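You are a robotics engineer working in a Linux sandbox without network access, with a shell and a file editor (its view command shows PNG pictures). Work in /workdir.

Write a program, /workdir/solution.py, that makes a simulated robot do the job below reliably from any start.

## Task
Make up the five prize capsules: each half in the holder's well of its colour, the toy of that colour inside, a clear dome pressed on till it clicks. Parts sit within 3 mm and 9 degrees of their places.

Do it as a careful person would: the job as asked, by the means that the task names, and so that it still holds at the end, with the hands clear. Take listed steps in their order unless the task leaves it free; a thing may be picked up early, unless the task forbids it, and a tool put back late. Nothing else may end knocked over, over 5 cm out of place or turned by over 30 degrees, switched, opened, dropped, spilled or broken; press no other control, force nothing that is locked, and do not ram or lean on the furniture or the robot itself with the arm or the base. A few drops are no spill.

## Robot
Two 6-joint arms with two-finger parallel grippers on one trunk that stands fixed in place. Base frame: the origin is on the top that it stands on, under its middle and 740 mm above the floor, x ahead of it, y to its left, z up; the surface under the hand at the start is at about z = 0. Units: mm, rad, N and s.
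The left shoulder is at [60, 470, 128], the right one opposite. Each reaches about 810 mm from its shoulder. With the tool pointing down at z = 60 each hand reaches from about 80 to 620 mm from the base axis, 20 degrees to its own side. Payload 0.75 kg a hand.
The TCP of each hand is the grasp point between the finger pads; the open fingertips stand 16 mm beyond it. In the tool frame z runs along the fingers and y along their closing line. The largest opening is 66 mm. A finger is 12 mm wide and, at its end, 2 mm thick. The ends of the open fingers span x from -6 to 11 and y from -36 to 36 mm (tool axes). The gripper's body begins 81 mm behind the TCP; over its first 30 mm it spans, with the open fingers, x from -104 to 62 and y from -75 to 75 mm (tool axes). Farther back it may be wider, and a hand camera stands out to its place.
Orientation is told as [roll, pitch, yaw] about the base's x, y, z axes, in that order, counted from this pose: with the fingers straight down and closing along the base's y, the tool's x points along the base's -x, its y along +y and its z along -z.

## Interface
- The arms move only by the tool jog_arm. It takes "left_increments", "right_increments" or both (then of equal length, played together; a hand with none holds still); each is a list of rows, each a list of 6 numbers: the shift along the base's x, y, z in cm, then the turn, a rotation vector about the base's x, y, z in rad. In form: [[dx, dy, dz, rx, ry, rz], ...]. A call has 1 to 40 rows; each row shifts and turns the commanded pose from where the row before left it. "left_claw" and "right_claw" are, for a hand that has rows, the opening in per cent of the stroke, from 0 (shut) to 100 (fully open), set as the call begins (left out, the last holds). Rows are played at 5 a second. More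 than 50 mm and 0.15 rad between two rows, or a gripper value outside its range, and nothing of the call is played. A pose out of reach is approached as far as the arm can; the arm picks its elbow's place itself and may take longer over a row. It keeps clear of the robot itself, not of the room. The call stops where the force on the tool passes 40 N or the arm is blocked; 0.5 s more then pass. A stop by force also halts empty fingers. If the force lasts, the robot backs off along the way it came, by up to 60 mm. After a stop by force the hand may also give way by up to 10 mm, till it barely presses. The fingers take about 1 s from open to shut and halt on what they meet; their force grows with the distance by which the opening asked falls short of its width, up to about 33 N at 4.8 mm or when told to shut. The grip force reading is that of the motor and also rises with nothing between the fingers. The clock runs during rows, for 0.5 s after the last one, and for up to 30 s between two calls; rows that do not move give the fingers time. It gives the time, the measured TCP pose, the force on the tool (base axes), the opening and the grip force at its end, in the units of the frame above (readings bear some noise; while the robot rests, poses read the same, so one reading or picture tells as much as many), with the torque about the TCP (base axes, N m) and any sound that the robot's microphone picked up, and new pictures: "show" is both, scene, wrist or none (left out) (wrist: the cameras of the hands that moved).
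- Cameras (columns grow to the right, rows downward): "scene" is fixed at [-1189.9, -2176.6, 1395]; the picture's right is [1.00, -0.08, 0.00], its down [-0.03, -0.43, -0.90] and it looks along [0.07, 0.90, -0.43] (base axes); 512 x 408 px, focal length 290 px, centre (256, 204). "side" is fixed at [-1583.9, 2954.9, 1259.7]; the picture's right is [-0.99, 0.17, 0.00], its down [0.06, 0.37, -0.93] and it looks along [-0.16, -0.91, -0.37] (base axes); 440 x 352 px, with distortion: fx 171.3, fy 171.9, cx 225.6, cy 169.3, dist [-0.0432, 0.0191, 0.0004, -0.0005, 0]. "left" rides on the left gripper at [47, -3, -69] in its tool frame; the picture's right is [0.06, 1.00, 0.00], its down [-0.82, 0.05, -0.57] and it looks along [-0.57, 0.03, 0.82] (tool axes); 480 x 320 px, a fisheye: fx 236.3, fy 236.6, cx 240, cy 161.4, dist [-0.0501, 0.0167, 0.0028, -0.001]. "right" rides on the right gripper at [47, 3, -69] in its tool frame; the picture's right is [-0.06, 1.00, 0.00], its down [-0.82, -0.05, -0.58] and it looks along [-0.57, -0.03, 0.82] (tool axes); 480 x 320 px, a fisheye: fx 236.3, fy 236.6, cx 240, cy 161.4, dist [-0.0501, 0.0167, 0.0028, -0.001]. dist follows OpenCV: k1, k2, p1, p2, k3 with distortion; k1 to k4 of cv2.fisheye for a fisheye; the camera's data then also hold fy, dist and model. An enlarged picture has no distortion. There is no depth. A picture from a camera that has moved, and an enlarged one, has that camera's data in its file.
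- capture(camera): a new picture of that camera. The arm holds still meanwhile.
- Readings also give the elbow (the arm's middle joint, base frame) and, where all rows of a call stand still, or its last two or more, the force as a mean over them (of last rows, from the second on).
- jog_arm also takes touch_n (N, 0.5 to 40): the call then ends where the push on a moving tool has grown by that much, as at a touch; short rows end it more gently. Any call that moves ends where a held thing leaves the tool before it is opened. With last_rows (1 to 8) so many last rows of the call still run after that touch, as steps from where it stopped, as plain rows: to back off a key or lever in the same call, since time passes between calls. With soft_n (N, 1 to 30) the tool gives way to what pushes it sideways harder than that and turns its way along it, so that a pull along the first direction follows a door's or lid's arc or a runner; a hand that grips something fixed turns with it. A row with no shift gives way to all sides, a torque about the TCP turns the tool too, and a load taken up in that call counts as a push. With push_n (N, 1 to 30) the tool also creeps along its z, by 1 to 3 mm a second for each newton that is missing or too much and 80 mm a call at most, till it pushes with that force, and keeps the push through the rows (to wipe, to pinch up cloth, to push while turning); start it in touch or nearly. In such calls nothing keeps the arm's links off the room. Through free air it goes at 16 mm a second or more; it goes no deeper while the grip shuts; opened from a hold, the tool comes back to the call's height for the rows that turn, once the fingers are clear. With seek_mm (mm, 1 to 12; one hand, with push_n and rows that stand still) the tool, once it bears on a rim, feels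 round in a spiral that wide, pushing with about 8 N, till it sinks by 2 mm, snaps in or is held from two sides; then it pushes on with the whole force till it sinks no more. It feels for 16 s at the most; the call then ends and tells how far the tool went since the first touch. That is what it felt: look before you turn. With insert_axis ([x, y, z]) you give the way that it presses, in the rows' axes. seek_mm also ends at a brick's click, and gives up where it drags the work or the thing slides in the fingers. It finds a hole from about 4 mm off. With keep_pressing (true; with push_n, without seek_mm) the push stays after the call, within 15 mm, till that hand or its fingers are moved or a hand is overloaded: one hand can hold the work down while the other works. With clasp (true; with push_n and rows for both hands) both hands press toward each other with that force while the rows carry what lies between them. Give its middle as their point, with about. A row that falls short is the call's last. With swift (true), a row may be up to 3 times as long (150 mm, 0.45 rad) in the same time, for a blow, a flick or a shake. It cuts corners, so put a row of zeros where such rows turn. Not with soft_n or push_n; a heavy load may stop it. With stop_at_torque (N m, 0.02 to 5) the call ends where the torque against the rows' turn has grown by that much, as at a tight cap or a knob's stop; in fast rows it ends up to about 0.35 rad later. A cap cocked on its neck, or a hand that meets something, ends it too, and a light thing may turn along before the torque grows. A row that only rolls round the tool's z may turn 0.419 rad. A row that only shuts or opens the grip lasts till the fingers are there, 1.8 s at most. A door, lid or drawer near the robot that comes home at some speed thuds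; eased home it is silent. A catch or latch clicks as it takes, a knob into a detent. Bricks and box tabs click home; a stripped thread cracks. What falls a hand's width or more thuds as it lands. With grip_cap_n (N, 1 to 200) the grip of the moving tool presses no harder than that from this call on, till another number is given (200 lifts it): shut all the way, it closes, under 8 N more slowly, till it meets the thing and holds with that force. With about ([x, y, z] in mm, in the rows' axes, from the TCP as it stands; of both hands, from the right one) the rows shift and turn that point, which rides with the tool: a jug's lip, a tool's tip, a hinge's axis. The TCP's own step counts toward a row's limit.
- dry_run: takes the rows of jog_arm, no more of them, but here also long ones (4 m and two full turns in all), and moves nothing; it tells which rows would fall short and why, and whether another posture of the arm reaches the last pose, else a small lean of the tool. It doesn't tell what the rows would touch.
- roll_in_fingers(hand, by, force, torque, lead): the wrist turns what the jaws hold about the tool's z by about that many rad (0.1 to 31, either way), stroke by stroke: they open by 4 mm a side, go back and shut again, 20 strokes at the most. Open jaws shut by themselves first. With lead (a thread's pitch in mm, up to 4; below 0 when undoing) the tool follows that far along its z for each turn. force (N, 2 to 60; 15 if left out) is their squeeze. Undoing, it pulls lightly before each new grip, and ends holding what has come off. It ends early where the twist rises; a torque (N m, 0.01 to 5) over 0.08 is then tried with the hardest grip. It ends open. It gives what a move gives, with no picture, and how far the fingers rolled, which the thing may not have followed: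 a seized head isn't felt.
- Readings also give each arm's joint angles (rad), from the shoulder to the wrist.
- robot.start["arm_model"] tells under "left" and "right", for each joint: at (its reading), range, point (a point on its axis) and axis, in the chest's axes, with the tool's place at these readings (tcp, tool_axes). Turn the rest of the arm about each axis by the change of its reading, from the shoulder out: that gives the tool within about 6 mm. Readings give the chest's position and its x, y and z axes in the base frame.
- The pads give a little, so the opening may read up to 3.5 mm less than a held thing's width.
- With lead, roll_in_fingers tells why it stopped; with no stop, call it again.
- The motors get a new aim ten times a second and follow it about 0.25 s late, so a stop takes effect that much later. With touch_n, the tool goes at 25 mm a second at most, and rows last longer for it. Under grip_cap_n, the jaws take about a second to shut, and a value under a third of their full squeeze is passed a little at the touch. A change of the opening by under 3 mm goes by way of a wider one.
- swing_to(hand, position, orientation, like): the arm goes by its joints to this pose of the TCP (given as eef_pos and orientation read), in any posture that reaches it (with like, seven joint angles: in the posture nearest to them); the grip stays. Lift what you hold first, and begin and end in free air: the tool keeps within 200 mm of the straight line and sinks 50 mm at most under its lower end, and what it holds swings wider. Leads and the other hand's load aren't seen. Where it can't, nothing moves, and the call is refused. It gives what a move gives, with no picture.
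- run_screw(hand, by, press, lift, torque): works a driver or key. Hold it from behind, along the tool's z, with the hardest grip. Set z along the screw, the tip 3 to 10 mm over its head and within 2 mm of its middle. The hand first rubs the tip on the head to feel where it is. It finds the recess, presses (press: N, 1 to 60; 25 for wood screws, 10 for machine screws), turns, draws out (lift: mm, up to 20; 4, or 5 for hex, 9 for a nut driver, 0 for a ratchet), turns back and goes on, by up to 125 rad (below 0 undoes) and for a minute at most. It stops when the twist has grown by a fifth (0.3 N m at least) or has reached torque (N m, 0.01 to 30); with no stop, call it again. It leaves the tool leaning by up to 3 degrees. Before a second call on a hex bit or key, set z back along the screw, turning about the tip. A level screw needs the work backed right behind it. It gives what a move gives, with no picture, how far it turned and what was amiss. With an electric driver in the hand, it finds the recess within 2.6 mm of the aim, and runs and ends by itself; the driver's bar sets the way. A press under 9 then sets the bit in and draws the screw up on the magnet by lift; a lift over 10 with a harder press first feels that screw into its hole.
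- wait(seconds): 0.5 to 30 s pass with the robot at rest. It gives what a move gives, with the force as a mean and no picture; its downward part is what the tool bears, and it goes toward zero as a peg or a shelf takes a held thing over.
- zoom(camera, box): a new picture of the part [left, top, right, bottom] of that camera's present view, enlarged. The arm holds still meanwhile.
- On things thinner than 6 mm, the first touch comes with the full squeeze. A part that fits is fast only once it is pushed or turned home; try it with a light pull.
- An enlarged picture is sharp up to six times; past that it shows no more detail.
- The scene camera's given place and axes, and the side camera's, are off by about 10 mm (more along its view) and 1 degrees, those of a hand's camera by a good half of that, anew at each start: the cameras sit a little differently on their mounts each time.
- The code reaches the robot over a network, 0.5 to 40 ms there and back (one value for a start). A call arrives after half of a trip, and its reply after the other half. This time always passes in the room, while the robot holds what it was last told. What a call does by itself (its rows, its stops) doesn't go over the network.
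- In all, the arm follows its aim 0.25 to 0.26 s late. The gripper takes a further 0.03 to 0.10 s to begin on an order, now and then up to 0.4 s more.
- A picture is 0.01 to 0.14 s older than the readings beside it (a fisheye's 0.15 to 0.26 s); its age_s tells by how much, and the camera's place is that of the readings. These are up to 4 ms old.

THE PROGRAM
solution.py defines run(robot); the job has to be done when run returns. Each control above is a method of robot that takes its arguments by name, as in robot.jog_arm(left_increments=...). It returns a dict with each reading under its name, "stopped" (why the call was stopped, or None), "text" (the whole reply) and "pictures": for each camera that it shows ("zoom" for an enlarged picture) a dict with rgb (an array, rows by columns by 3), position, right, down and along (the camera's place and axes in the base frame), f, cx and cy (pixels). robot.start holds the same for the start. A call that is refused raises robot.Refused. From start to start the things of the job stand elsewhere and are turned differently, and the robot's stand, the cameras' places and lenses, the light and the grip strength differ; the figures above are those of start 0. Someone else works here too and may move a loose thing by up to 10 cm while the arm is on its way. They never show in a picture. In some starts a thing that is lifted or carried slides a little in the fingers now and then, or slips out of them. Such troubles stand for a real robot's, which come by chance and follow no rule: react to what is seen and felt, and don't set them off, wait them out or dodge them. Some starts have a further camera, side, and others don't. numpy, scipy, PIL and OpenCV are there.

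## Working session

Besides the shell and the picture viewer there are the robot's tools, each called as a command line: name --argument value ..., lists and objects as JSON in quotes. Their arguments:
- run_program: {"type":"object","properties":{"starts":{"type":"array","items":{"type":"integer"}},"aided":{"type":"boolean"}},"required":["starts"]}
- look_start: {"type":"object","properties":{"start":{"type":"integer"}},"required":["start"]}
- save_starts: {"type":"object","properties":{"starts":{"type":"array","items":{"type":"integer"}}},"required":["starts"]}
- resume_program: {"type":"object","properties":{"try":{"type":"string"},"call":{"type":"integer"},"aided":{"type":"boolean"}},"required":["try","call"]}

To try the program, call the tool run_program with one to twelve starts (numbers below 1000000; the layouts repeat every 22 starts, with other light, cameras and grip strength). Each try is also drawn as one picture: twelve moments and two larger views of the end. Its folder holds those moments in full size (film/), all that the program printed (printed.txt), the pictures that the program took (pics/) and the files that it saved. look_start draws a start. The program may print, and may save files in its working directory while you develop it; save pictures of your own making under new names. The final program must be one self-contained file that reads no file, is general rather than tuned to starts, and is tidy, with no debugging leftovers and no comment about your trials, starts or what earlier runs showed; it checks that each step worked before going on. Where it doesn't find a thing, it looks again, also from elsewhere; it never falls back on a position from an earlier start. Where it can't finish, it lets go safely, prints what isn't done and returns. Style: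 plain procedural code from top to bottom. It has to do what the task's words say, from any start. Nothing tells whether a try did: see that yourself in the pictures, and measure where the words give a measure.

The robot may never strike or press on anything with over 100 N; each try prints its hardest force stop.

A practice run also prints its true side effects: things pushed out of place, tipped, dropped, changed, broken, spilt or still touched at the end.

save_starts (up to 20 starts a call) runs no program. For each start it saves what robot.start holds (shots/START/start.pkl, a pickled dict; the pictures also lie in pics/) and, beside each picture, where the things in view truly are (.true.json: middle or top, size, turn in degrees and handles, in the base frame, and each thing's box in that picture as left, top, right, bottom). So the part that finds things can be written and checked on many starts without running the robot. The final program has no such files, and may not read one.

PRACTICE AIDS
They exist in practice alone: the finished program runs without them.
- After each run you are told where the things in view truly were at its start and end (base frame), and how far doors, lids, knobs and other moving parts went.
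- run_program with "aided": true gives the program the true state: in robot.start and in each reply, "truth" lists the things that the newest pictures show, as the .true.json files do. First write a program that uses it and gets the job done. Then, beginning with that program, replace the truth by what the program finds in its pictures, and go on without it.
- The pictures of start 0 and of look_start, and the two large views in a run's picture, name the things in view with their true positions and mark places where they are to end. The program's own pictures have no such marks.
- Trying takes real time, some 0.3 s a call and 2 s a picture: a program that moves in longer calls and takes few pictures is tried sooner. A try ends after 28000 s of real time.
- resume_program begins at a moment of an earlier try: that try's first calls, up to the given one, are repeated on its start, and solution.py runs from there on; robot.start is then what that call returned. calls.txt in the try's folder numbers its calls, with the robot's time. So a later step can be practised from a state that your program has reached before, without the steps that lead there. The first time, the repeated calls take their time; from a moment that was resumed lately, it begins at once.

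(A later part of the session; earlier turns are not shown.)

View /workdir/v/a.png

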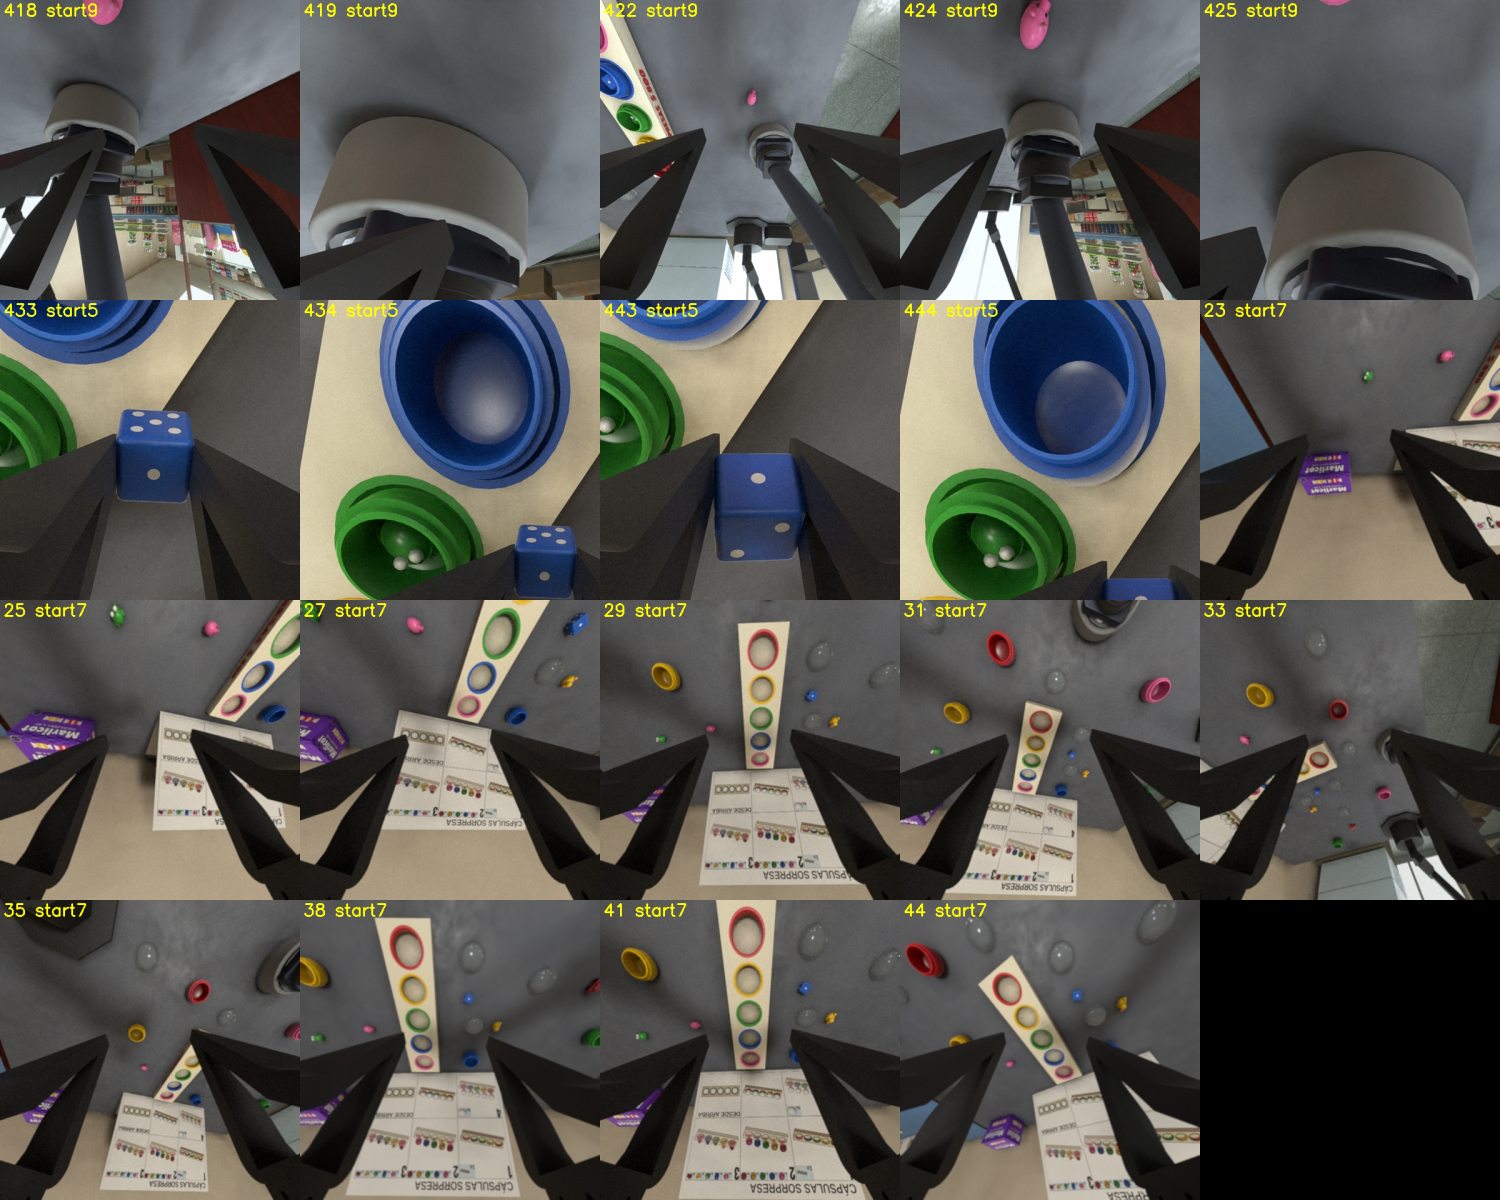

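```bash
cd /workdir/dev && cat src/40_holder.py src/50_parts.py
```

```text
# ---------------------------------------------------------------- holder and calibration

def holder_edges():
    """Points on the rings' outer edges and round the holder's top, their normals and their well (5: none)."""
    points, normals, wells = [], [], []
    for well in range(5):
        points.append(circle(48) * RING_RADIUS + well_in_holder(well, HOLDER_SIZE[2]))
        normals.append(circle(48))
        wells += [well] * 48
    for normal in circle(4).round():
        along = np.cross(UP, normal)
        length = abs(along @ HOLDER_SIZE) - 10
        spread = np.linspace(-0.5, 0.5, int(length / 7))[:, None] * length
        points.append(normal * HOLDER_SIZE / 2 + along * spread + UP * (HOLDER_SIZE[2] - 0.2))
        normals.append(np.tile(normal, (len(spread), 1)))
        wells += [5] * len(spread)
    return np.vstack(points), np.vstack(normals), np.array(wells)


def well_in_holder(well, height=0.0):
    return np.array([(well - 2) * WELL_PITCH, 0.0, height])


def find_rings(view):
    """The middle pixel of each colour's ring: a blob of its size that lies on the bright holder."""
    image, fingers, found = balanced(view), finger_mask(view), []
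    for colour, mask in colour_masks(image, 0.16).items():
        mask = cv2.morphologyEx(mask.astype(np.uint8), cv2.MORPH_CLOSE, np.ones((5, 5)))
        for contour in cv2.findContours(mask, cv2.RETR_EXTERNAL, cv2.CHAIN_APPROX_NONE)[0]:
            hull = cv2.convexHull(contour)[:, 0]
            if len(contour) < 30 or hull.min() < 2 or hull.max() > 477 or fingers[hull[:, 1], hull[:, 0]].any():
                continue
            outline = on_plane(view, hull, HOLDER_SIZE[2])[:, :2].astype(np.float32)
            middle, sides, _ = cv2.minAreaRect(outline)
            if not 42 < min(sides) <= max(sides) < 95:
                continue
            middle = np.r_[middle, HOLDER_SIZE[2]]
            around = sample(image, project(view, middle + circle(32) * (max(sides) / 2 + 4))[None])[0].min(1)
            if (around > 1.2).mean() > 0.5:
                found.append((cv2.contourArea(hull), colour, middle))
    rings = {}
    for _, colour, middle in sorted(found, key=lambda ring: -ring[0]):
        if colour not in rings and all(np.linalg.norm(middle - other) > 30 for other in rings.values()):
            rings[colour] = middle
    return {colour: project(view, middle) for colour, middle in rings.items()}


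def order_of_wells(views):
    """The wells' colours from one end of the holder to the other, or None."""
    for view in views:
        rings = find_rings(view)
        if len(rings) == 5:
            places = on_plane(view, list(rings.values()), HOLDER_SIZE[2])[:, :2]
            _, spread, axes = np.linalg.svd(places - places.mean(0))
            if spread[1] < 0.08 * spread[0]:
                return [list(rings)[index] for index in np.argsort(places @ axes[0])]
    return None


def guess_holder(view, order, tolerance=3.0):
    """A rough pose of the holder in the camera's frame from the rings in view, or None."""
    rings = find_rings(view)
    if len(rings) < 3:
        return None
    model = np.array([well_in_holder(order.index(colour), HOLDER_SIZE[2]) for colour in rings])
    spots = np.array(list(rings.values()))
    places = on_plane(view, spots, HOLDER_SIZE[2])[:, :2]
    axis, middle = np.polyfit(model[:, 0], places, 1)
    guess = inverse(view["camera"]) @ flat_frame(*middle, np.arctan2(axis[1], axis[0]))
    fit = least_squares(lambda six: np.r_[(pixels(view, carry(guess @ nudge(six), model)) - spots).ravel(),
                                          six[:2] / 0.06], np.zeros(6), x_scale=[0.01] * 3 + [1] * 3)
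    return guess @ nudge(fit.x) if np.abs(fit.fun[:-2]).max() < tolerance else None


def behind_posts(eye, points, posts):
    """Which points are hidden from the eye by upright cylinders (x, y, radius, bottom, top)."""
    hidden = np.zeros(len(points), bool)
    for x, y, radius, bottom, top in posts:
        heights = np.linspace(bottom, top, 9)[:, None]
        share = (heights - points[:, 2]) / (eye[2] - points[:, 2])
        passing = points[:, :2] + share[..., None] * (eye - points)[:, :2]
        hidden |= ((np.linalg.norm(passing - [x, y], axis=2) < radius) & (share > 0)).any(0)
    return hidden


def fit_holder(view, order, guess, posts=(), reaches=(7, 4, 2), pull=0.0):
    """Fit the holder's pose in the camera's frame to its edges.

    Gives the pose, the number of edge points that agree with it and its covariance. pull holds
    the tilt near the guess; posts, in the holder's frame, hide edges behind them.
    """
    points, normals, wells = holder_edges()
    image, fingers, pose = balanced(view), finger_mask(view, 3.0).astype(np.float32), guess
    sign = np.where(wells == 5, -1, 1)
    values = np.zeros(7)   # the pose's change, then the pixels by which bright parts look too large
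    for reach in reaches:
        local, eye = carry(pose, points), inverse(pose)[:3, 3]
        spots, across, steps, profiles = edge_profiles(
            view, image, local, normals @ pose[:3, :3].T, np.cross(UP, normals) @ pose[:3, :3].T, reach)
        pale = profiles.min(2)
        masks = colour_masks(profiles, 0.1)
        plain = profiles.max(2) < 1.55 * pale
        inside = plain & (wells == 5)[:, None]
        for well, colour in enumerate(order):
            inside[wells == well] = masks[colour][wells == well]
        rise = sign[:, None] * (pale[:, 5:-3] - pale[:, 3:-5]) / np.fmax(pale[:, 8:], pale[:, :-8])
        found, offset = strongest_edges(steps, rise, inside[:, :-8] & plain[:, 8:], 0.05)
        found &= (sample(fingers, spots[None])[0] == 0) & (local[:, 2] > 20) & ~behind_posts(eye, points, posts)
        wall = ((pixels(view, carry(pose, points * [1, 1, 0])) - spots) * across).sum(1)
        found &= (wells < 5) | (wall < -0.5) | (wall > reach + 3)
        if found.sum() < 30:
            return None, 0, None
        edges = (spots + offset[:, None] * across)[found]

        def misfit(values):
            miss = ((pixels(view, carry(guess @ nudge(values), points[found])) - edges) * across[found]).sum(1)
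            miss = miss - values[6] * sign[found]
            return np.r_[np.arcsinh(miss * 6 / reach) * reach / 6, values[:2] * pull, values[6]]

        fit = least_squares(misfit, values, x_scale=[0.01] * 3 + [1] * 4)
        values, pose = fit.x, guess @ nudge(fit.x)
    covariance = np.linalg.pinv(fit.jac.T @ fit.jac)[:6, :6] * 0.6 ** 2
    return pose, int((np.abs(fit.fun[:-3]) < 0.4).sum()), covariance


def locate_fingertips(views):
    """The point between the open fingertips in the camera's frame, from the mean of like views."""
    view, given = views[0], inverse(views[0]["arm"]["given_mount"])
    image = np.log(np.mean([other["rgb"].mean(2) for other in views], 0).astype(np.float32) + 20)
    points, outward, along = [], [], []
    for side in (-1, 1):
        y = side * (view["gap"] / 2 + 0.6)
        for a, b, normal in (([7.5, y, 15.7], [-2.7, y, 16.4], [0, 0, 1]),
                             ([-2.7, y, 16.4], [-7.0, y, -10.6], [-1, 0, 0]),
                             ([7.5, y + side * 1.7, 15.7], [14.3, y + side * 8.0, -1.0], [1, side, 1])):
            points += list(np.linspace(a, b, 12)[2:-2])
            outward += [normal] * 8
            along += [np.subtract(b, a)] * 8
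    local = carry(given, points)
    outward, along = np.array(outward) @ given[:3, :3].T, unit(np.array(along)) @ given[:3, :3].T
    across = edge_profiles(view, image, local, outward, along, 1)[1]
    shift = np.zeros(3)
    for step, count, width in ((1.5, 10, 2.0), (0.5, 4, 1.0), (0.15, 5, 0.7)):
        grid = np.mgrid[-count:count + 1, -count:count + 1, -count:count + 1].reshape(3, -1).T
        trials = shift + grid * step
        spots = pixels(view, local + trials[:, None])
        rise = sample(image, spots + across * width) - sample(image, spots - across * width)
        shift = trials[np.nan_to_num(rise).mean(1).argmax()]
    return carry(given, TIP) + shift


def know_camera(arm, views):
    """Learn the camera's colour cast and where it sits against the fingers."""
    arm["tips"] = locate_fingertips(views)
    arm["mount"] = shifted(arm["mount"], TIP - carry(arm["mount"], arm["tips"]))
    arm["white"] = measure_white([place_view(view) for view in views])
    arm["wide"] = {"f": views[0]["f"], "centre": views[0]["centre"]}


def add_sighting(view, order, guess=None):
    """Keep the holder's pose in this view for the calibration, if it is seen well."""
    guess = guess_holder(view, order) if guess is None else guess
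    if guess is None:
        return False
    pose, count, covariance = fit_holder(view, order, guess)
    if count < 110:
        return False
    arm_play = np.diag([0.002] * 3 + [0.4] * 3) ** 2
    weight = np.linalg.cholesky(np.linalg.inv(covariance + arm_play)).T
    view["arm"]["sightings"].append({"joints": view["joints"], "holder": pose, "weight": weight})
    return True


def calibrate(arms):
    """Fit each arm's joint offsets and camera mount, and the holder's place, to all sightings.

    Gives the holder's pose and each arm's misses, in standard deviations.
    """
    arms = [arm for arm in arms if arm["sightings"]]
    last = arms[0]["sightings"][-1]
    seen = forward(arms[0], last["joints"] + arms[0]["offsets"])[0] @ arms[0]["mount"] @ last["holder"]
    spread = np.r_[[0.06] * 6, [0.012] * 3, [6.0] * 3]

    def misses(values):
        holder, result = flat_frame(*values[:3]), []
        for arm, own in zip(arms, values[3:].reshape(-1, 12)):
            mount, rows = arm["given_mount"] @ nudge(own[6:]), []
            for sighting in arm["sightings"]:
                error = inverse(forward(arm, sighting["joints"] + own[:6])[0] @ mount @ sighting["holder"]) @ holder
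                rows.append(sighting["weight"] @ np.r_[turn_vector(error[:3, :3]), error[:3, 3]])
            result.append((np.array(rows), (carry(mount, arm["tips"]) - TIP) / 0.3, own / spread))
        return result

    def misfit(values):
        return np.concatenate([np.r_[np.arcsinh(rows.ravel() / 2) * 2, tips, prior]
                               for rows, tips, prior in misses(values)])

    values = np.r_[seen[:2, 3], np.arctan2(seen[1, 0], seen[0, 0])]
    for arm in arms:
        mount = inverse(arm["given_mount"]) @ arm["mount"]
        values = np.r_[values, arm["offsets"], turn_vector(mount[:3, :3]), mount[:3, 3]]
    scales = np.r_[10, 10, 0.05, np.tile(spread, len(arms))]
    values = least_squares(misfit, values, x_scale=scales, ftol=1e-4, max_nfev=25).x
    for arm, own in zip(arms, values[3:].reshape(-1, 12)):
        arm["offsets"], arm["mount"] = own[:6], arm["given_mount"] @ nudge(own[6:])
    return flat_frame(*values[:3]), [np.abs(rows).max(1) for rows, _, _ in misses(values)]


def park(robot, arm):
    """Take the hand up and out of the other arm's way."""
    pose = tool_pose(arm)
    if pose[2, 3] < 150:
        move(robot, arm, within_reach(arm, shifted(pose, UP * (170 - pose[2, 3]))))
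    move(robot, arm, hand_pose(arm["shoulder"] * [1, 1, 0] + [190, 0, 230], 0.0), stride=45.0)
    arm["parked"] = True


def survey(robot, arm):
    """Wide pictures of this arm's side of the table, from above everything that stands on it."""
    views = []
    for x, y, yaw, lean in ((260, 440, 0.3, 0.0), (440, 400, 0.0, 0.1), (480, 290, -0.3, 0.25), (430, 120, -0.3, 0.3),
                            (310, 70, 0.0, 0.0), (170, 40, -0.3, 0.0), (100, 150, -1.2, -0.1), (170, 260, -0.4, 0.0)):
        pose = hand_pose([x, y * arm["side"], 235], yaw * arm["side"], lean)
        move(robot, arm, within_reach(arm, pose), stride=45.0, rest=3)
        views.append(take_view(robot, arm))
    return views


def view_holder(robot, arm, middle, twist, lean, height, aside=0.0):
    """A wide picture of the holder with the hand turned and leant as asked."""
    heading = bearing(arm, middle)
    yaw = heading + twist
    tip = middle + UP * height + turn(UP * heading) @ [0, aside, 0] \
        - turn(UP * yaw) @ [np.tan(lean) * height + 10, 0, 0]
    move(robot, arm, within_reach(arm, hand_pose(tip, yaw, lean)), stride=40.0, rest=3)
    return take_view(robot, arm)


def find_order(robot, arms, views):
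    """The wells' colours in their order, from more pictures if these do not show the whole holder."""
    for attempt in range(7):
        order = order_of_wells(views)
        if order and sum([add_sighting(view, order) for view in views]):
            return order
        seen = [on_plane(view, spot, HOLDER_SIZE[2]) for view in views for spot in find_rings(view).values()]
        middle = np.median(seen, 0) if seen else np.array([150.0 + 50 * attempt, 0.0, 0.0])
        arm = arms[attempt % 2]
        views.append(view_holder(robot, arm, middle, arm["side"] * (1.0 - 0.5 * (attempt // 2)), 0.0, 190.0))
        park(robot, arm)
    raise Trouble("the holder was not found")


def calibrate_on_holder(robot, arms, order):
    """Let each hand look at the holder in varied postures until it is calibrated. Gives the holder's pose."""
    holder = calibrate(arms)[0]
    for arm in arms:
        for twist, lean, height, aside in ((0, 0, 130, 0), (0.8, 0, 90, 0), (0.5, 0.4, 100, 0), (-0.5, 0.4, 100, 0),
                                           (-0.8, 0, 90, 0), (-0.2, 0.2, 70, 0), (0.3, 0.1, 110, 50),
                                           (-0.3, 0.1, 110, -50), (1.2, 0.1, 140, 0), (-1.2, 0.1, 140, 0)):
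            if aside and len(arm["sightings"]) >= 6:
                break
            view = view_holder(robot, arm, carry(holder, UP * HOLDER_SIZE[2]), twist, lean, height, aside)
            expected = inverse(view["camera"]) @ holder
            if add_sighting(view, order) or (len(arm["sightings"]) > 2 and add_sighting(view, order, expected)):
                holder = calibrate(arms)[0]
        park(robot, arm)
        if len(arm["sightings"]) < 4:
            raise Trouble("the %s hand could not see the holder well enough" % arm["name"])
    return holder


# ---------------------------------------------------------------- parts from close by

def edge_maps(view):
    """For eight directions, how clearly each pixel lies on an edge that faces that way (0 to 1)."""
    image = np.log(balanced(view, 1.2) + 0.15)
    across, down = (cv2.Sobel(image, cv2.CV_32F, *order, ksize=3) / 8 for order in ((1, 0), (0, 1)))
    level = cv2.dilate(np.hypot(across, down).max(2), np.ones((5, 5))) + 0.008
    slopes = [np.abs(across * x + down * y).max(2) for x, y, _ in circle(16)[:8].astype(np.float32)]
    level[[0, -1]] = level[:, [0, -1]] = np.inf
    return np.array([np.maximum(slopes[way] - slopes[way - 4], 0) / level for way in range(8)])


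def round_edges(view, pose, shape):
    """Points of a round part that show as edges, in its own frame, and the way that each edge faces."""
    local = inverse(view["camera"]) @ pose
    normals, points, angles = circle(64)[:, :2], [], []
    for profile in shape["walls"]:
        skin = np.vstack([circle(120) * radius + UP * height for radius, height in profile])
        points.append(skin[(pixels(view, carry(local, skin)) @ normals.T).argmax(0)])
        angles.append(np.arctan2(normals[:, 1], normals[:, 0]))
    for radius, height in shape["lines"]:
        points.append(circle(40) * radius + UP * height)
        spots = pixels(view, carry(local, points[-1]))
        tangent = np.roll(spots, -1, 0) - np.roll(spots, 1, 0)
        angles.append(np.arctan2(tangent[:, 0], -tangent[:, 1]))
    return np.vstack(points), np.round(np.concatenate(angles) * 8 / np.pi).astype(int) % 8


def fit_round(view, shape, guess, play, axes=np.eye(3)):
    """Search round a guessed pose for the one that fits the edges best. Gives it and its score (0 to 1).

    play tells how far the part may be off, in mm: its rim turned about each of the axes, then shifted along them.
    """
    maps, to_camera, play = edge_maps(view), inverse(view["camera"]), np.array(play, float)
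    per_mm = view["f"] / carry(to_camera, guess[:3, 3])[2]

    def placed(change):
        middle = carry(guess, UP * 12)
        rotation = turn(axes @ change[:3] / 25)
        return frame(rotation, middle + axes @ change[3:] - rotation @ middle) @ guess

    def best_near(change, counts, step, blurred, keep):
        points, ways = round_edges(view, placed(change), shape)
        spots = project(view, carry(placed(change), points))
        slopes = np.array([project(view, carry(placed(change + one), points)) - spots for one in np.eye(6)])
        grid = np.stack(np.meshgrid(*[np.arange(-n, n + 1) * step for n in counts]), -1).reshape(-1, 6)
        grid = grid[(np.abs(change + grid) <= play + 1e-6).all(1)]
        trials = spots.astype(np.float32) + np.tensordot(grid.astype(np.float32), slopes.astype(np.float32), 1)
        trials = np.clip(trials + 0.5, 0, maps.shape[1] - 1).astype(np.int16)
        scores, found = blurred[ways, trials[..., 1], trials[..., 0]].mean(1), []
        while len(found) < keep and scores.max() > -1:
            best = scores.argmax()
            found.append((scores[best], change + grid[best]))
            scores[np.abs(grid - grid[best]).max(1) < 1.5 * step] = -1
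        return found

    found = [(0.0, np.zeros(6))]
    for step, keep in ((1.6, 8), (0.8, 4), (0.4, 2), (0.2, 1)):
        size = 2 * int(0.6 * step * per_mm) + 1
        blurred = np.array([cv2.dilate(one, cv2.getStructuringElement(cv2.MORPH_ELLIPSE, (size, size)))
                            for one in maps])
        counts = (play / step).astype(int) if step > 1 else np.minimum(play / step, 2).astype(int)
        each_keeps = keep // len(found) or 1
        found = [each for _, change in found for each in best_near(change, counts, step, blurred, each_keeps)]
        found = sorted(found, key=lambda each: -each[0])[:keep]
    return placed(found[0][1]), float(found[0][0])


def colour_share(view, colour, points):
    """The share of these points that show this colour."""
    return colour_masks(sample(balanced(view), project(view, points)[None]), 0.1)[colour].mean()


def toy_outline(view, colour, foot):
    """The ground plan of the toy of this colour that stands near foot, or None."""
    image, middle = balanced(view, 1.0), foot + UP * 10
    rows, columns = np.mgrid[0:480, 0:480]
    near = np.linalg.norm(on_plane(view, np.dstack([columns, rows]), middle[2]) - middle, axis=2) < 36
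    own = colour_masks(image, 0.1)[colour] & near
    vivid = own | near & (image.min(2) < 0.55 * image.max(2)) & (image.max(2) > 0.5)
    for other, mask in colour_masks(image, 0.1).items():
        vivid &= ~mask | (other == colour)
    vivid = cv2.morphologyEx(vivid.astype(np.uint8), cv2.MORPH_OPEN, np.ones((3, 3)))
    count, labels = cv2.connectedComponents(cv2.dilate(vivid, np.ones((9, 9))))
    if count < 2:
        return None
    blob = (labels == 1 + np.bincount(labels[own], minlength=count)[1:].argmax()) & (vivid > 0)
    outline = on_plane(view, cv2.convexHull(np.argwhere(blob)[:, ::-1].astype(np.int32))[:, 0], middle[2])
    sides = cv2.minAreaRect(outline[:, :2].astype(np.float32))[1]
    if own[blob].mean() < 0.4 or not 11 < min(sides) <= max(sides) < 46:
        return None
    # Seen slantwise, its height makes it look longer along the line of sight.
    sight = middle - view["camera"][:3, 3]
    way = unit(sight * [1, 1, 0])
    along = outline @ way
    excess = min(8 * np.linalg.norm(sight[:2]) / -sight[2] / np.ptp(along), 0.35)
    return outline - np.outer(along - (along.min() + along.max()) / 2, way) * excess - UP * 10


def holds_toy(view, foot):
    """Whether edges show on the floor of the half that stands at foot; an empty one is smooth."""
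    cells = np.moveaxis(np.mgrid[-12:12.1:0.4, -12:12.1:0.4, 0:1], 0, -1)[:, :, 0]
    spots = project(view, foot + cells + UP * 8)
    through = on_plane(view, spots, foot[2] + PART_SIZE["half"][1]) - foot
    seen = (np.linalg.norm(cells, axis=2) < 10.5) & (np.linalg.norm(through[..., :2], axis=2) < MOUTH_RADIUS - 4)
    image = np.log(np.nan_to_num(sample(balanced(view, 1.5), spots)).max(2) + 0.1)
    detail = np.abs(cv2.GaussianBlur(image, (0, 0), 1.2) - cv2.GaussianBlur(image, (0, 0), 2.8))
    return seen.any() and np.percentile(detail[seen], 90) > 0.028


def middle_of(outline, yaw):
    """The middle of an outline's extent along and across this direction."""
    axes = turn(UP * yaw)
    local = outline @ axes
    return axes @ (local.min(0) + local.max(0)) / 2
```

```bash
cd /workdir/dev && cat src/60_map.py src/70_plan.py
```

```text
# ---------------------------------------------------------------- what stands where

def is_table(image):
    top, bottom = image.max(-1), image.min(-1)
    return (top - bottom < 0.17 * top) & (bottom > 0.42) & (top < 1.55)


def top_view(view, height):
    """The picture laid on the map's grid at this height (nan where unseen), and how slantwise it sees each cell."""
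    image = balanced(view)
    image[finger_mask(view) > 0] = np.nan
    eye = view["camera"][:3, 3]
    slant = np.linalg.norm(GRID[..., :2] - eye[:2], axis=2) / (eye[2] - height)
    top = sample(image, project(view, GRID + UP * height))
    top[slant > 1.8] = np.nan
    return top, slant


def on_holder(world, places, margin=0.0):
    return (np.abs(carry(inverse(world["holder"]), places)[..., :2]) < HOLDER_SIZE[:2] / 2 + margin).all(-1)


def find_coloured(view):
    """The halves and toys that stand free on the table in this view."""
    image, fingers, eye = balanced(view), finger_mask(view), view["camera"][:3, 3]
    table, found = is_table(image), []
    for colour, mask in colour_masks(image, 0.05).items():
        mask = cv2.morphologyEx(mask.astype(np.uint8), cv2.MORPH_CLOSE, np.ones((3, 3)))
        for contour in cv2.findContours(mask, cv2.RETR_EXTERNAL, cv2.CHAIN_APPROX_NONE)[0]:
            spots = contour[:, 0]
            if len(spots) < 10 or spots.min() < 2 or spots.max() > 477 or fingers[spots[:, 1], spots[:, 0]].any():
                continue
            directions = rays(view, spots)
            place = on_plane(view, project(view, eye + 100 * unit(directions.mean(0))), 12.0)
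            slant, distance = np.linalg.norm((place - eye)[:2]) / (eye[2] - 12), np.linalg.norm(place - eye)
            across = unit(np.cross(place - eye, view["camera"][:3, 1]))
            flat = np.c_[directions @ across, directions @ np.cross(unit(place - eye), across)] * distance
            size = np.sqrt(cv2.contourArea(cv2.convexHull(flat.astype(np.float32))) * 4 / np.pi)
            blob = cv2.fillConvexPoly(np.zeros_like(mask), cv2.convexHull(contour), 1)
            rim = cv2.dilate(blob, np.ones((11, 11))) - cv2.dilate(blob, np.ones((5, 5)))
            if slant < 1.5 and 12 < size < 68 and table[rim > 0].mean() > 0.55:
                found.append((size, {"kind": "half" if size > 38 else "toy", "colour": colour,
                                     "place": place * [1, 1, 0], "doubt": distance * (1 + slant)}))
    parts = []
    for _, part in sorted(found, key=lambda each: -each[0]):
        if all(np.linalg.norm(part["place"] - other["place"]) > (32 if other["kind"] == "half" else 16)
               for other in parts):
            parts.append(part)
    return parts


def find_domes(view):
    """Discs of a dome's size that are lighter than the table on all sides."""
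    top, slant = top_view(view, 10.0)
    grey = np.where(np.ptp(top, axis=2) < 0.17 * top.max(2), np.log(top.mean(2)), np.nan).astype(np.float32)

    def at(offset):
        return np.roll(grey, -np.round(offset / GRID_STEP).astype(int), (0, 1))

    steps = []
    for way in circle(16)[:, :2]:
        inner, outer = np.fmax(at(way * 15), at(way * 21)), at(way * 32)
        steps.append(inner - outer - np.fmax(outer - at(way * 42), 0))
    steps = np.sort(np.nan_to_num(np.clip(steps, -0.05, 0.12), nan=-0.02), 0)
    score = steps[:12].mean(0) * (slant < 1.1) * (cv2.medianBlur(np.nan_to_num(top.mean(2), nan=2.0), 5) < 1.7)
    score = cv2.GaussianBlur(score.astype(np.float32), (0, 0), 0.7)
    peaks = np.argwhere((score > 0.035) & (score == cv2.dilate(score, np.ones((21, 21)))))
    return [{"kind": "dome", "colour": None, "place": GRID[i, j].copy(), "score": float(score[i, j]),
             "doubt": view["camera"][2, 3] * (1 + slant[i, j]) ** 2 * (0.1 / score[i, j]) ** 2} for i, j in peaks]


def note_parts(world, view):
    """Bring the list of loose parts up to date from a wide view."""
    for part in find_coloured(view) + find_domes(view):
        if on_holder(world, part["place"], 5.0) or room_from_posts(part["place"][None], world["fixed"]) < 10:
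            continue
        if part["kind"] == "dome" and any(np.linalg.norm(other["place"] - part["place"]) < 25
                                          and part["score"] < min(other["score"] + 0.03, 0.08) for other in world["not domes"]):
            continue
        same = [known for known in world["parts"] if known["kind"] == part["kind"] and known["colour"] == part["colour"]
                and (part["colour"] or np.linalg.norm(known["place"] - part["place"]) < 35)]
        if not same:
            world["parts"].append(part)
        elif part["doubt"] < same[0]["doubt"] or (part["colour"] and part["doubt"] < 450
                                                  and np.linalg.norm(same[0]["place"] - part["place"]) > 25):
            same[0].pop("outline", None)
            same[0].update(part)


def forget(world, part):
    world["parts"] = [known for known in world["parts"] if known is not part]


def map_tall_things(world, views):
    """Distance maps of whatever else covers the table, each with its slope: white cards lean away."""
    steepest, mosaic = np.full(GRID.shape[:2], 9.0), np.ones(GRID.shape, np.float32)
    for view in views:
        top, slant = top_view(view, 0.0)
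        better = ~np.isnan(top[..., 0]) & (slant < steepest)
        steepest[better], mosaic[better] = slant[better], top[better]
    covered = ~is_table(mosaic) & ~on_holder(world, GRID, 25.0)
    for x, y, radius, _ in world["fixed"] + [(*part["place"][:2], 25, 0) for part in world["parts"]]:
        covered &= np.hypot(GRID[..., 0] - x, GRID[..., 1] - y) > radius + 15
    covered = cv2.morphologyEx(covered.astype(np.uint8), cv2.MORPH_CLOSE, np.ones((5, 5)))
    count, labels = cv2.connectedComponents(cv2.morphologyEx(covered, cv2.MORPH_OPEN, np.ones((5, 5))))
    masks = {0.0: np.zeros_like(covered), 0.33: np.zeros_like(covered)}
    for label in range(1, count):
        cells = labels == label
        if cells.sum() * GRID_STEP ** 2 > 70 ** 2:
            white = (mosaic[cells].min(1) > 1.3).mean() > 0.35
            masks[0.33 if white else 0.0][cells] = 1
    return [(slope, GRID_STEP * (np.minimum(cv2.distanceTransform(1 - mask, cv2.DIST_L2, 5), 100)
                                 - cv2.distanceTransform(mask, cv2.DIST_L2, 5))) for slope, mask in masks.items()]


def room_from_posts(points, posts):
    """The least distance of points from upright cylinders (x, y, radius, top)."""
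    posts = np.array(posts)
    aside = np.linalg.norm(points[:, None, :2] - posts[:, :2], axis=2) - posts[:, 2]
    return np.maximum(aside, points[:, 2:] - posts[:, 3]).min()


def capsule_top(world, well):
    done = world["wells"][well]
    return SEAT["dome"] + PART_SIZE["dome"][1] if "dome" in done else MOUTH_HEIGHT if done else HOLDER_SIZE[2]


def clearance(world, points, work=None):
    """How far these points stay from everything known, except from the place of work."""
    posts = [(*part["place"][:2], *PART_SIZE[part["kind"]]) for part in world["parts"]]
    posts += [(*carry(world["holder"], well_in_holder(well))[:2], 25.0, capsule_top(world, well))
              for well in range(5) if world["wells"][well]]
    posts = [post for post in posts if work is None or np.hypot(post[0] - work[0], post[1] - work[1]) > 20]
    room = room_from_posts(points, posts + world["fixed"])
    if work is None or not on_holder(world, work):
        local = np.abs(carry(inverse(world["holder"]), points))
        room = min(room, (local - HOLDER_SIZE * [0.5, 0.5, 1]).max(1).min())
    for slope, distance in world["tall"]:
        cells = (points[:, :2] - np.outer(points[:, 2], [slope, 0]) - GRID[0, 0, :2]) / GRID_STEP
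        cells = np.clip(cells.round().astype(int), 0, np.array(distance.shape) - 1)
        room = min(room, np.maximum(distance[cells[:, 0], cells[:, 1]], points[:, 2] - 280).min())
    return room


# ---------------------------------------------------------------- planning

def finger_points(gap, heights):
    """The fingers' outer edges at these heights above their tips."""
    return np.array([[TIP[0] + x, side * (gap / 2 + 2.6 + 0.38 * height), TIP[2] - height]
                     for height in heights for side in (-1, 1) for x in (-5.2 - 0.16 * height, 5 + 0.4 * height)])


def hand_points(gap):
    """Points on the fingers, the camera, the rail and the bracket opposite the camera."""
    camera = [[x, y, -56] for x in (36, 66) for y in (-16, 0, 16)]
    rail = [[x, y, -81] for x in (-30, 0, 35) for y in (-75, -50, -25, 0, 25, 50, 75)]
    bracket = [[x, y, z] for x, z in ((-65, -81), (-104, -81), (-115, -150)) for y in (-28, 0, 28)]
    return np.vstack([finger_points(gap, (0, 10, 22, 36, 52, 70)), camera, rail, bracket])


def grip_height(part):
    """How high the fingertips take a part: a toy lower each time that it has got away."""
    if part["kind"] == "toy":
        return max(TOY_GRIP_HEIGHT[part["colour"]] - 2.5 * part.get("missed", 0), 4.5)
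    return GRIP_HEIGHT[part["kind"]]


def hold_of(part, lean):
    """How a part that is gripped with this lean sits in the tool frame."""
    rise = 0.0 if part["kind"] == "toy" else 5 * np.sin(lean)
    return inverse(hand_pose([4 * np.tan(lean), 0, grip_height(part) + rise], 0.0, lean))


def holding(place, yaw, hold):
    """The tool pose at which a part with this hold stands upright at a place."""
    return frame(turn(UP * yaw), place) @ inverse(hold)


def open_gap(kind):
    return 46.0 if kind == "toy" else OPEN_GAP


def best_yaw(world, arm, place, hold, gap, outline=None):
    """The cost and the yaw of the best way to stand the hand at a place; an outline is gripped where it is narrow."""
    heading, points = bearing(arm, place), hand_points(gap)
    twists = np.linspace(-1.6, 1.6, 17) if outline is None else np.linspace(-2.4, 2.4, 81)
    costs = np.abs(twists)
    if outline is not None:
        widths = np.ptp(outline[:, :2] @ [-np.sin(heading + twists), np.cos(heading + twists)], axis=0)
        costs = 0.5 * costs + np.minimum(1.5 * (widths - widths.min()), 12)
    best = (np.inf, heading)
    for cost, twist in sorted(zip(costs, twists)):
        pose = holding(place, heading + twist, hold)
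        spare = spare_reach(arm, shifted(pose, UP * (45 if place[2] > 5 else 20)))
        if cost < best[0] and spare > 0:
            cost += (max(0.0, 32 - spare) / 10) ** 2
            cost += (max(0.0, 14 - clearance(world, carry(pose, points), place)) / 4) ** 2
            best = min(best, (cost, heading + twist))
    return best


def plan_grip(world, part, seat, arms):
    """The best hand, hold and yaw to take a part with, and whether that hand can also set it in its seat."""
    kind, options, relay_cost = part["kind"], [], 8.0
    leans, lean_cost = np.arange(0, 0.6, 0.07), {"half": 40.0, "toy": 300.0, "dome": 70.0}[kind]
    seating = {(arm["name"], lean): best_yaw(world, arm, seat, hold_of(part, lean), open_gap(kind) - 10)[0]
               + lean_cost * lean ** 2 for arm in world["arms"] for lean in leans}
    relayed = relay_cost + min(seating.values())
    for arm in arms:
        for lean in leans:
            hold, onward = hold_of(part, lean), seating[arm["name"], lean]
            cost, yaw = best_yaw(world, arm, part["place"], hold, open_gap(kind), part.get("outline"))
            options.append({"arm": arm, "hold": hold, "yaw": yaw, "direct": onward <= relayed,
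                            "cost": cost + 8 * lean + min(onward, relayed)})
    return min(options, key=lambda option: option["cost"])


def free_spot(world, arm, held):
    """A free place on the table, and a yaw there, where this hand can leave a part for either hand."""
    options = []
    for x in range(90, 500, 25):
        for y in range(-400, 401, 25):
            place = np.array([x, y, 0.0])
            far = max(np.linalg.norm((place - each["shoulder"])[:2]) for each in world["arms"])
            room = clearance(world, place[None] + UP * 10)
            options.append((max(0, far - 520) / 15 + max(0, 70 - room) / 3
                            + np.linalg.norm((place - tool_pose(arm)[:3, 3])[:2]) / 300, x, y))
    places = [(cost, np.array([x, y, 0.0])) for cost, x, y in sorted(options)[:25]]
    tried = [(cost, place, *best_yaw(world, arm, place, held["hold"], OPEN_GAP)) for cost, place in places]
    _, place, _, yaw = min(tried, key=lambda option: option[0] + option[2])
    return place, yaw


def moving_points(arm):
    """Points of the hand and round the foot of what it holds."""
    points = hand_points(arm["gap"])
    if arm["held"]:
        points = np.vstack([points, carry(arm["held"]["hold"], circle(8) * PART_SIZE[arm["held"]["kind"]][0])])
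    return points


def drawn_back(world, arm, pose):
    """The pose, drawn toward the shoulder until it is within reach and clear of tall things."""
    pose, inward = within_reach(arm, pose), unit((arm["shoulder"] - pose[:3, 3]) * [1, 1, 0])
    for back in range(0, 120, 10):
        if clearance(world, carry(shifted(pose, inward * back), moving_points(arm))) > 8:
            return shifted(pose, inward * back)
    return pose


def travel(robot, world, arm, goal, rest=1, **options):
    """Go to a pose by the lowest path that is clear, with the other hand out of the way."""
    for other in world["arms"]:
        if other is not arm and not other["parked"]:
            park(robot, other)
    start, points = tool_pose(arm), moving_points(arm)

    def raised(pose, height):
        rise = height - carry(pose, points)[:, 2].min()
        return within_reach(arm, shifted(pose, UP * rise)) if rise > 3 else pose

    paths, near = [], np.linalg.norm((goal - start)[:2, 3]) < 70
    for height in (14, 46, 58, 78, 100, 130, 170)[0 if near else 1:]:
        a, b = raised(start, height), raised(goal, height)
        count = 2 + int(np.linalg.norm((b - a)[:3, 3]) / 15 + np.linalg.norm(turn_vector(b[:3, :3] @ a[:3, :3].T)) * 8)
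        room = min(clearance(world, carry(between(a, b, share), points)) for share in np.linspace(0, 1, count))
        paths.append((room, a, b))
        if room > 9:
            break
    _, a, b = max(paths, key=lambda path: path[0])
    stops = [a] * (a is not start) + [b] + [goal] * (b is not goal)
    for stop in stops:
        for _ in range(3):
            reply = move(robot, arm, stop, stride=22.0 if arm["held"] else 40.0,
                         rest=rest if stop is goal else 0, **options)
            if not reply["stopped"]:
                break
        else:
            raise Trouble("the way was blocked")
```

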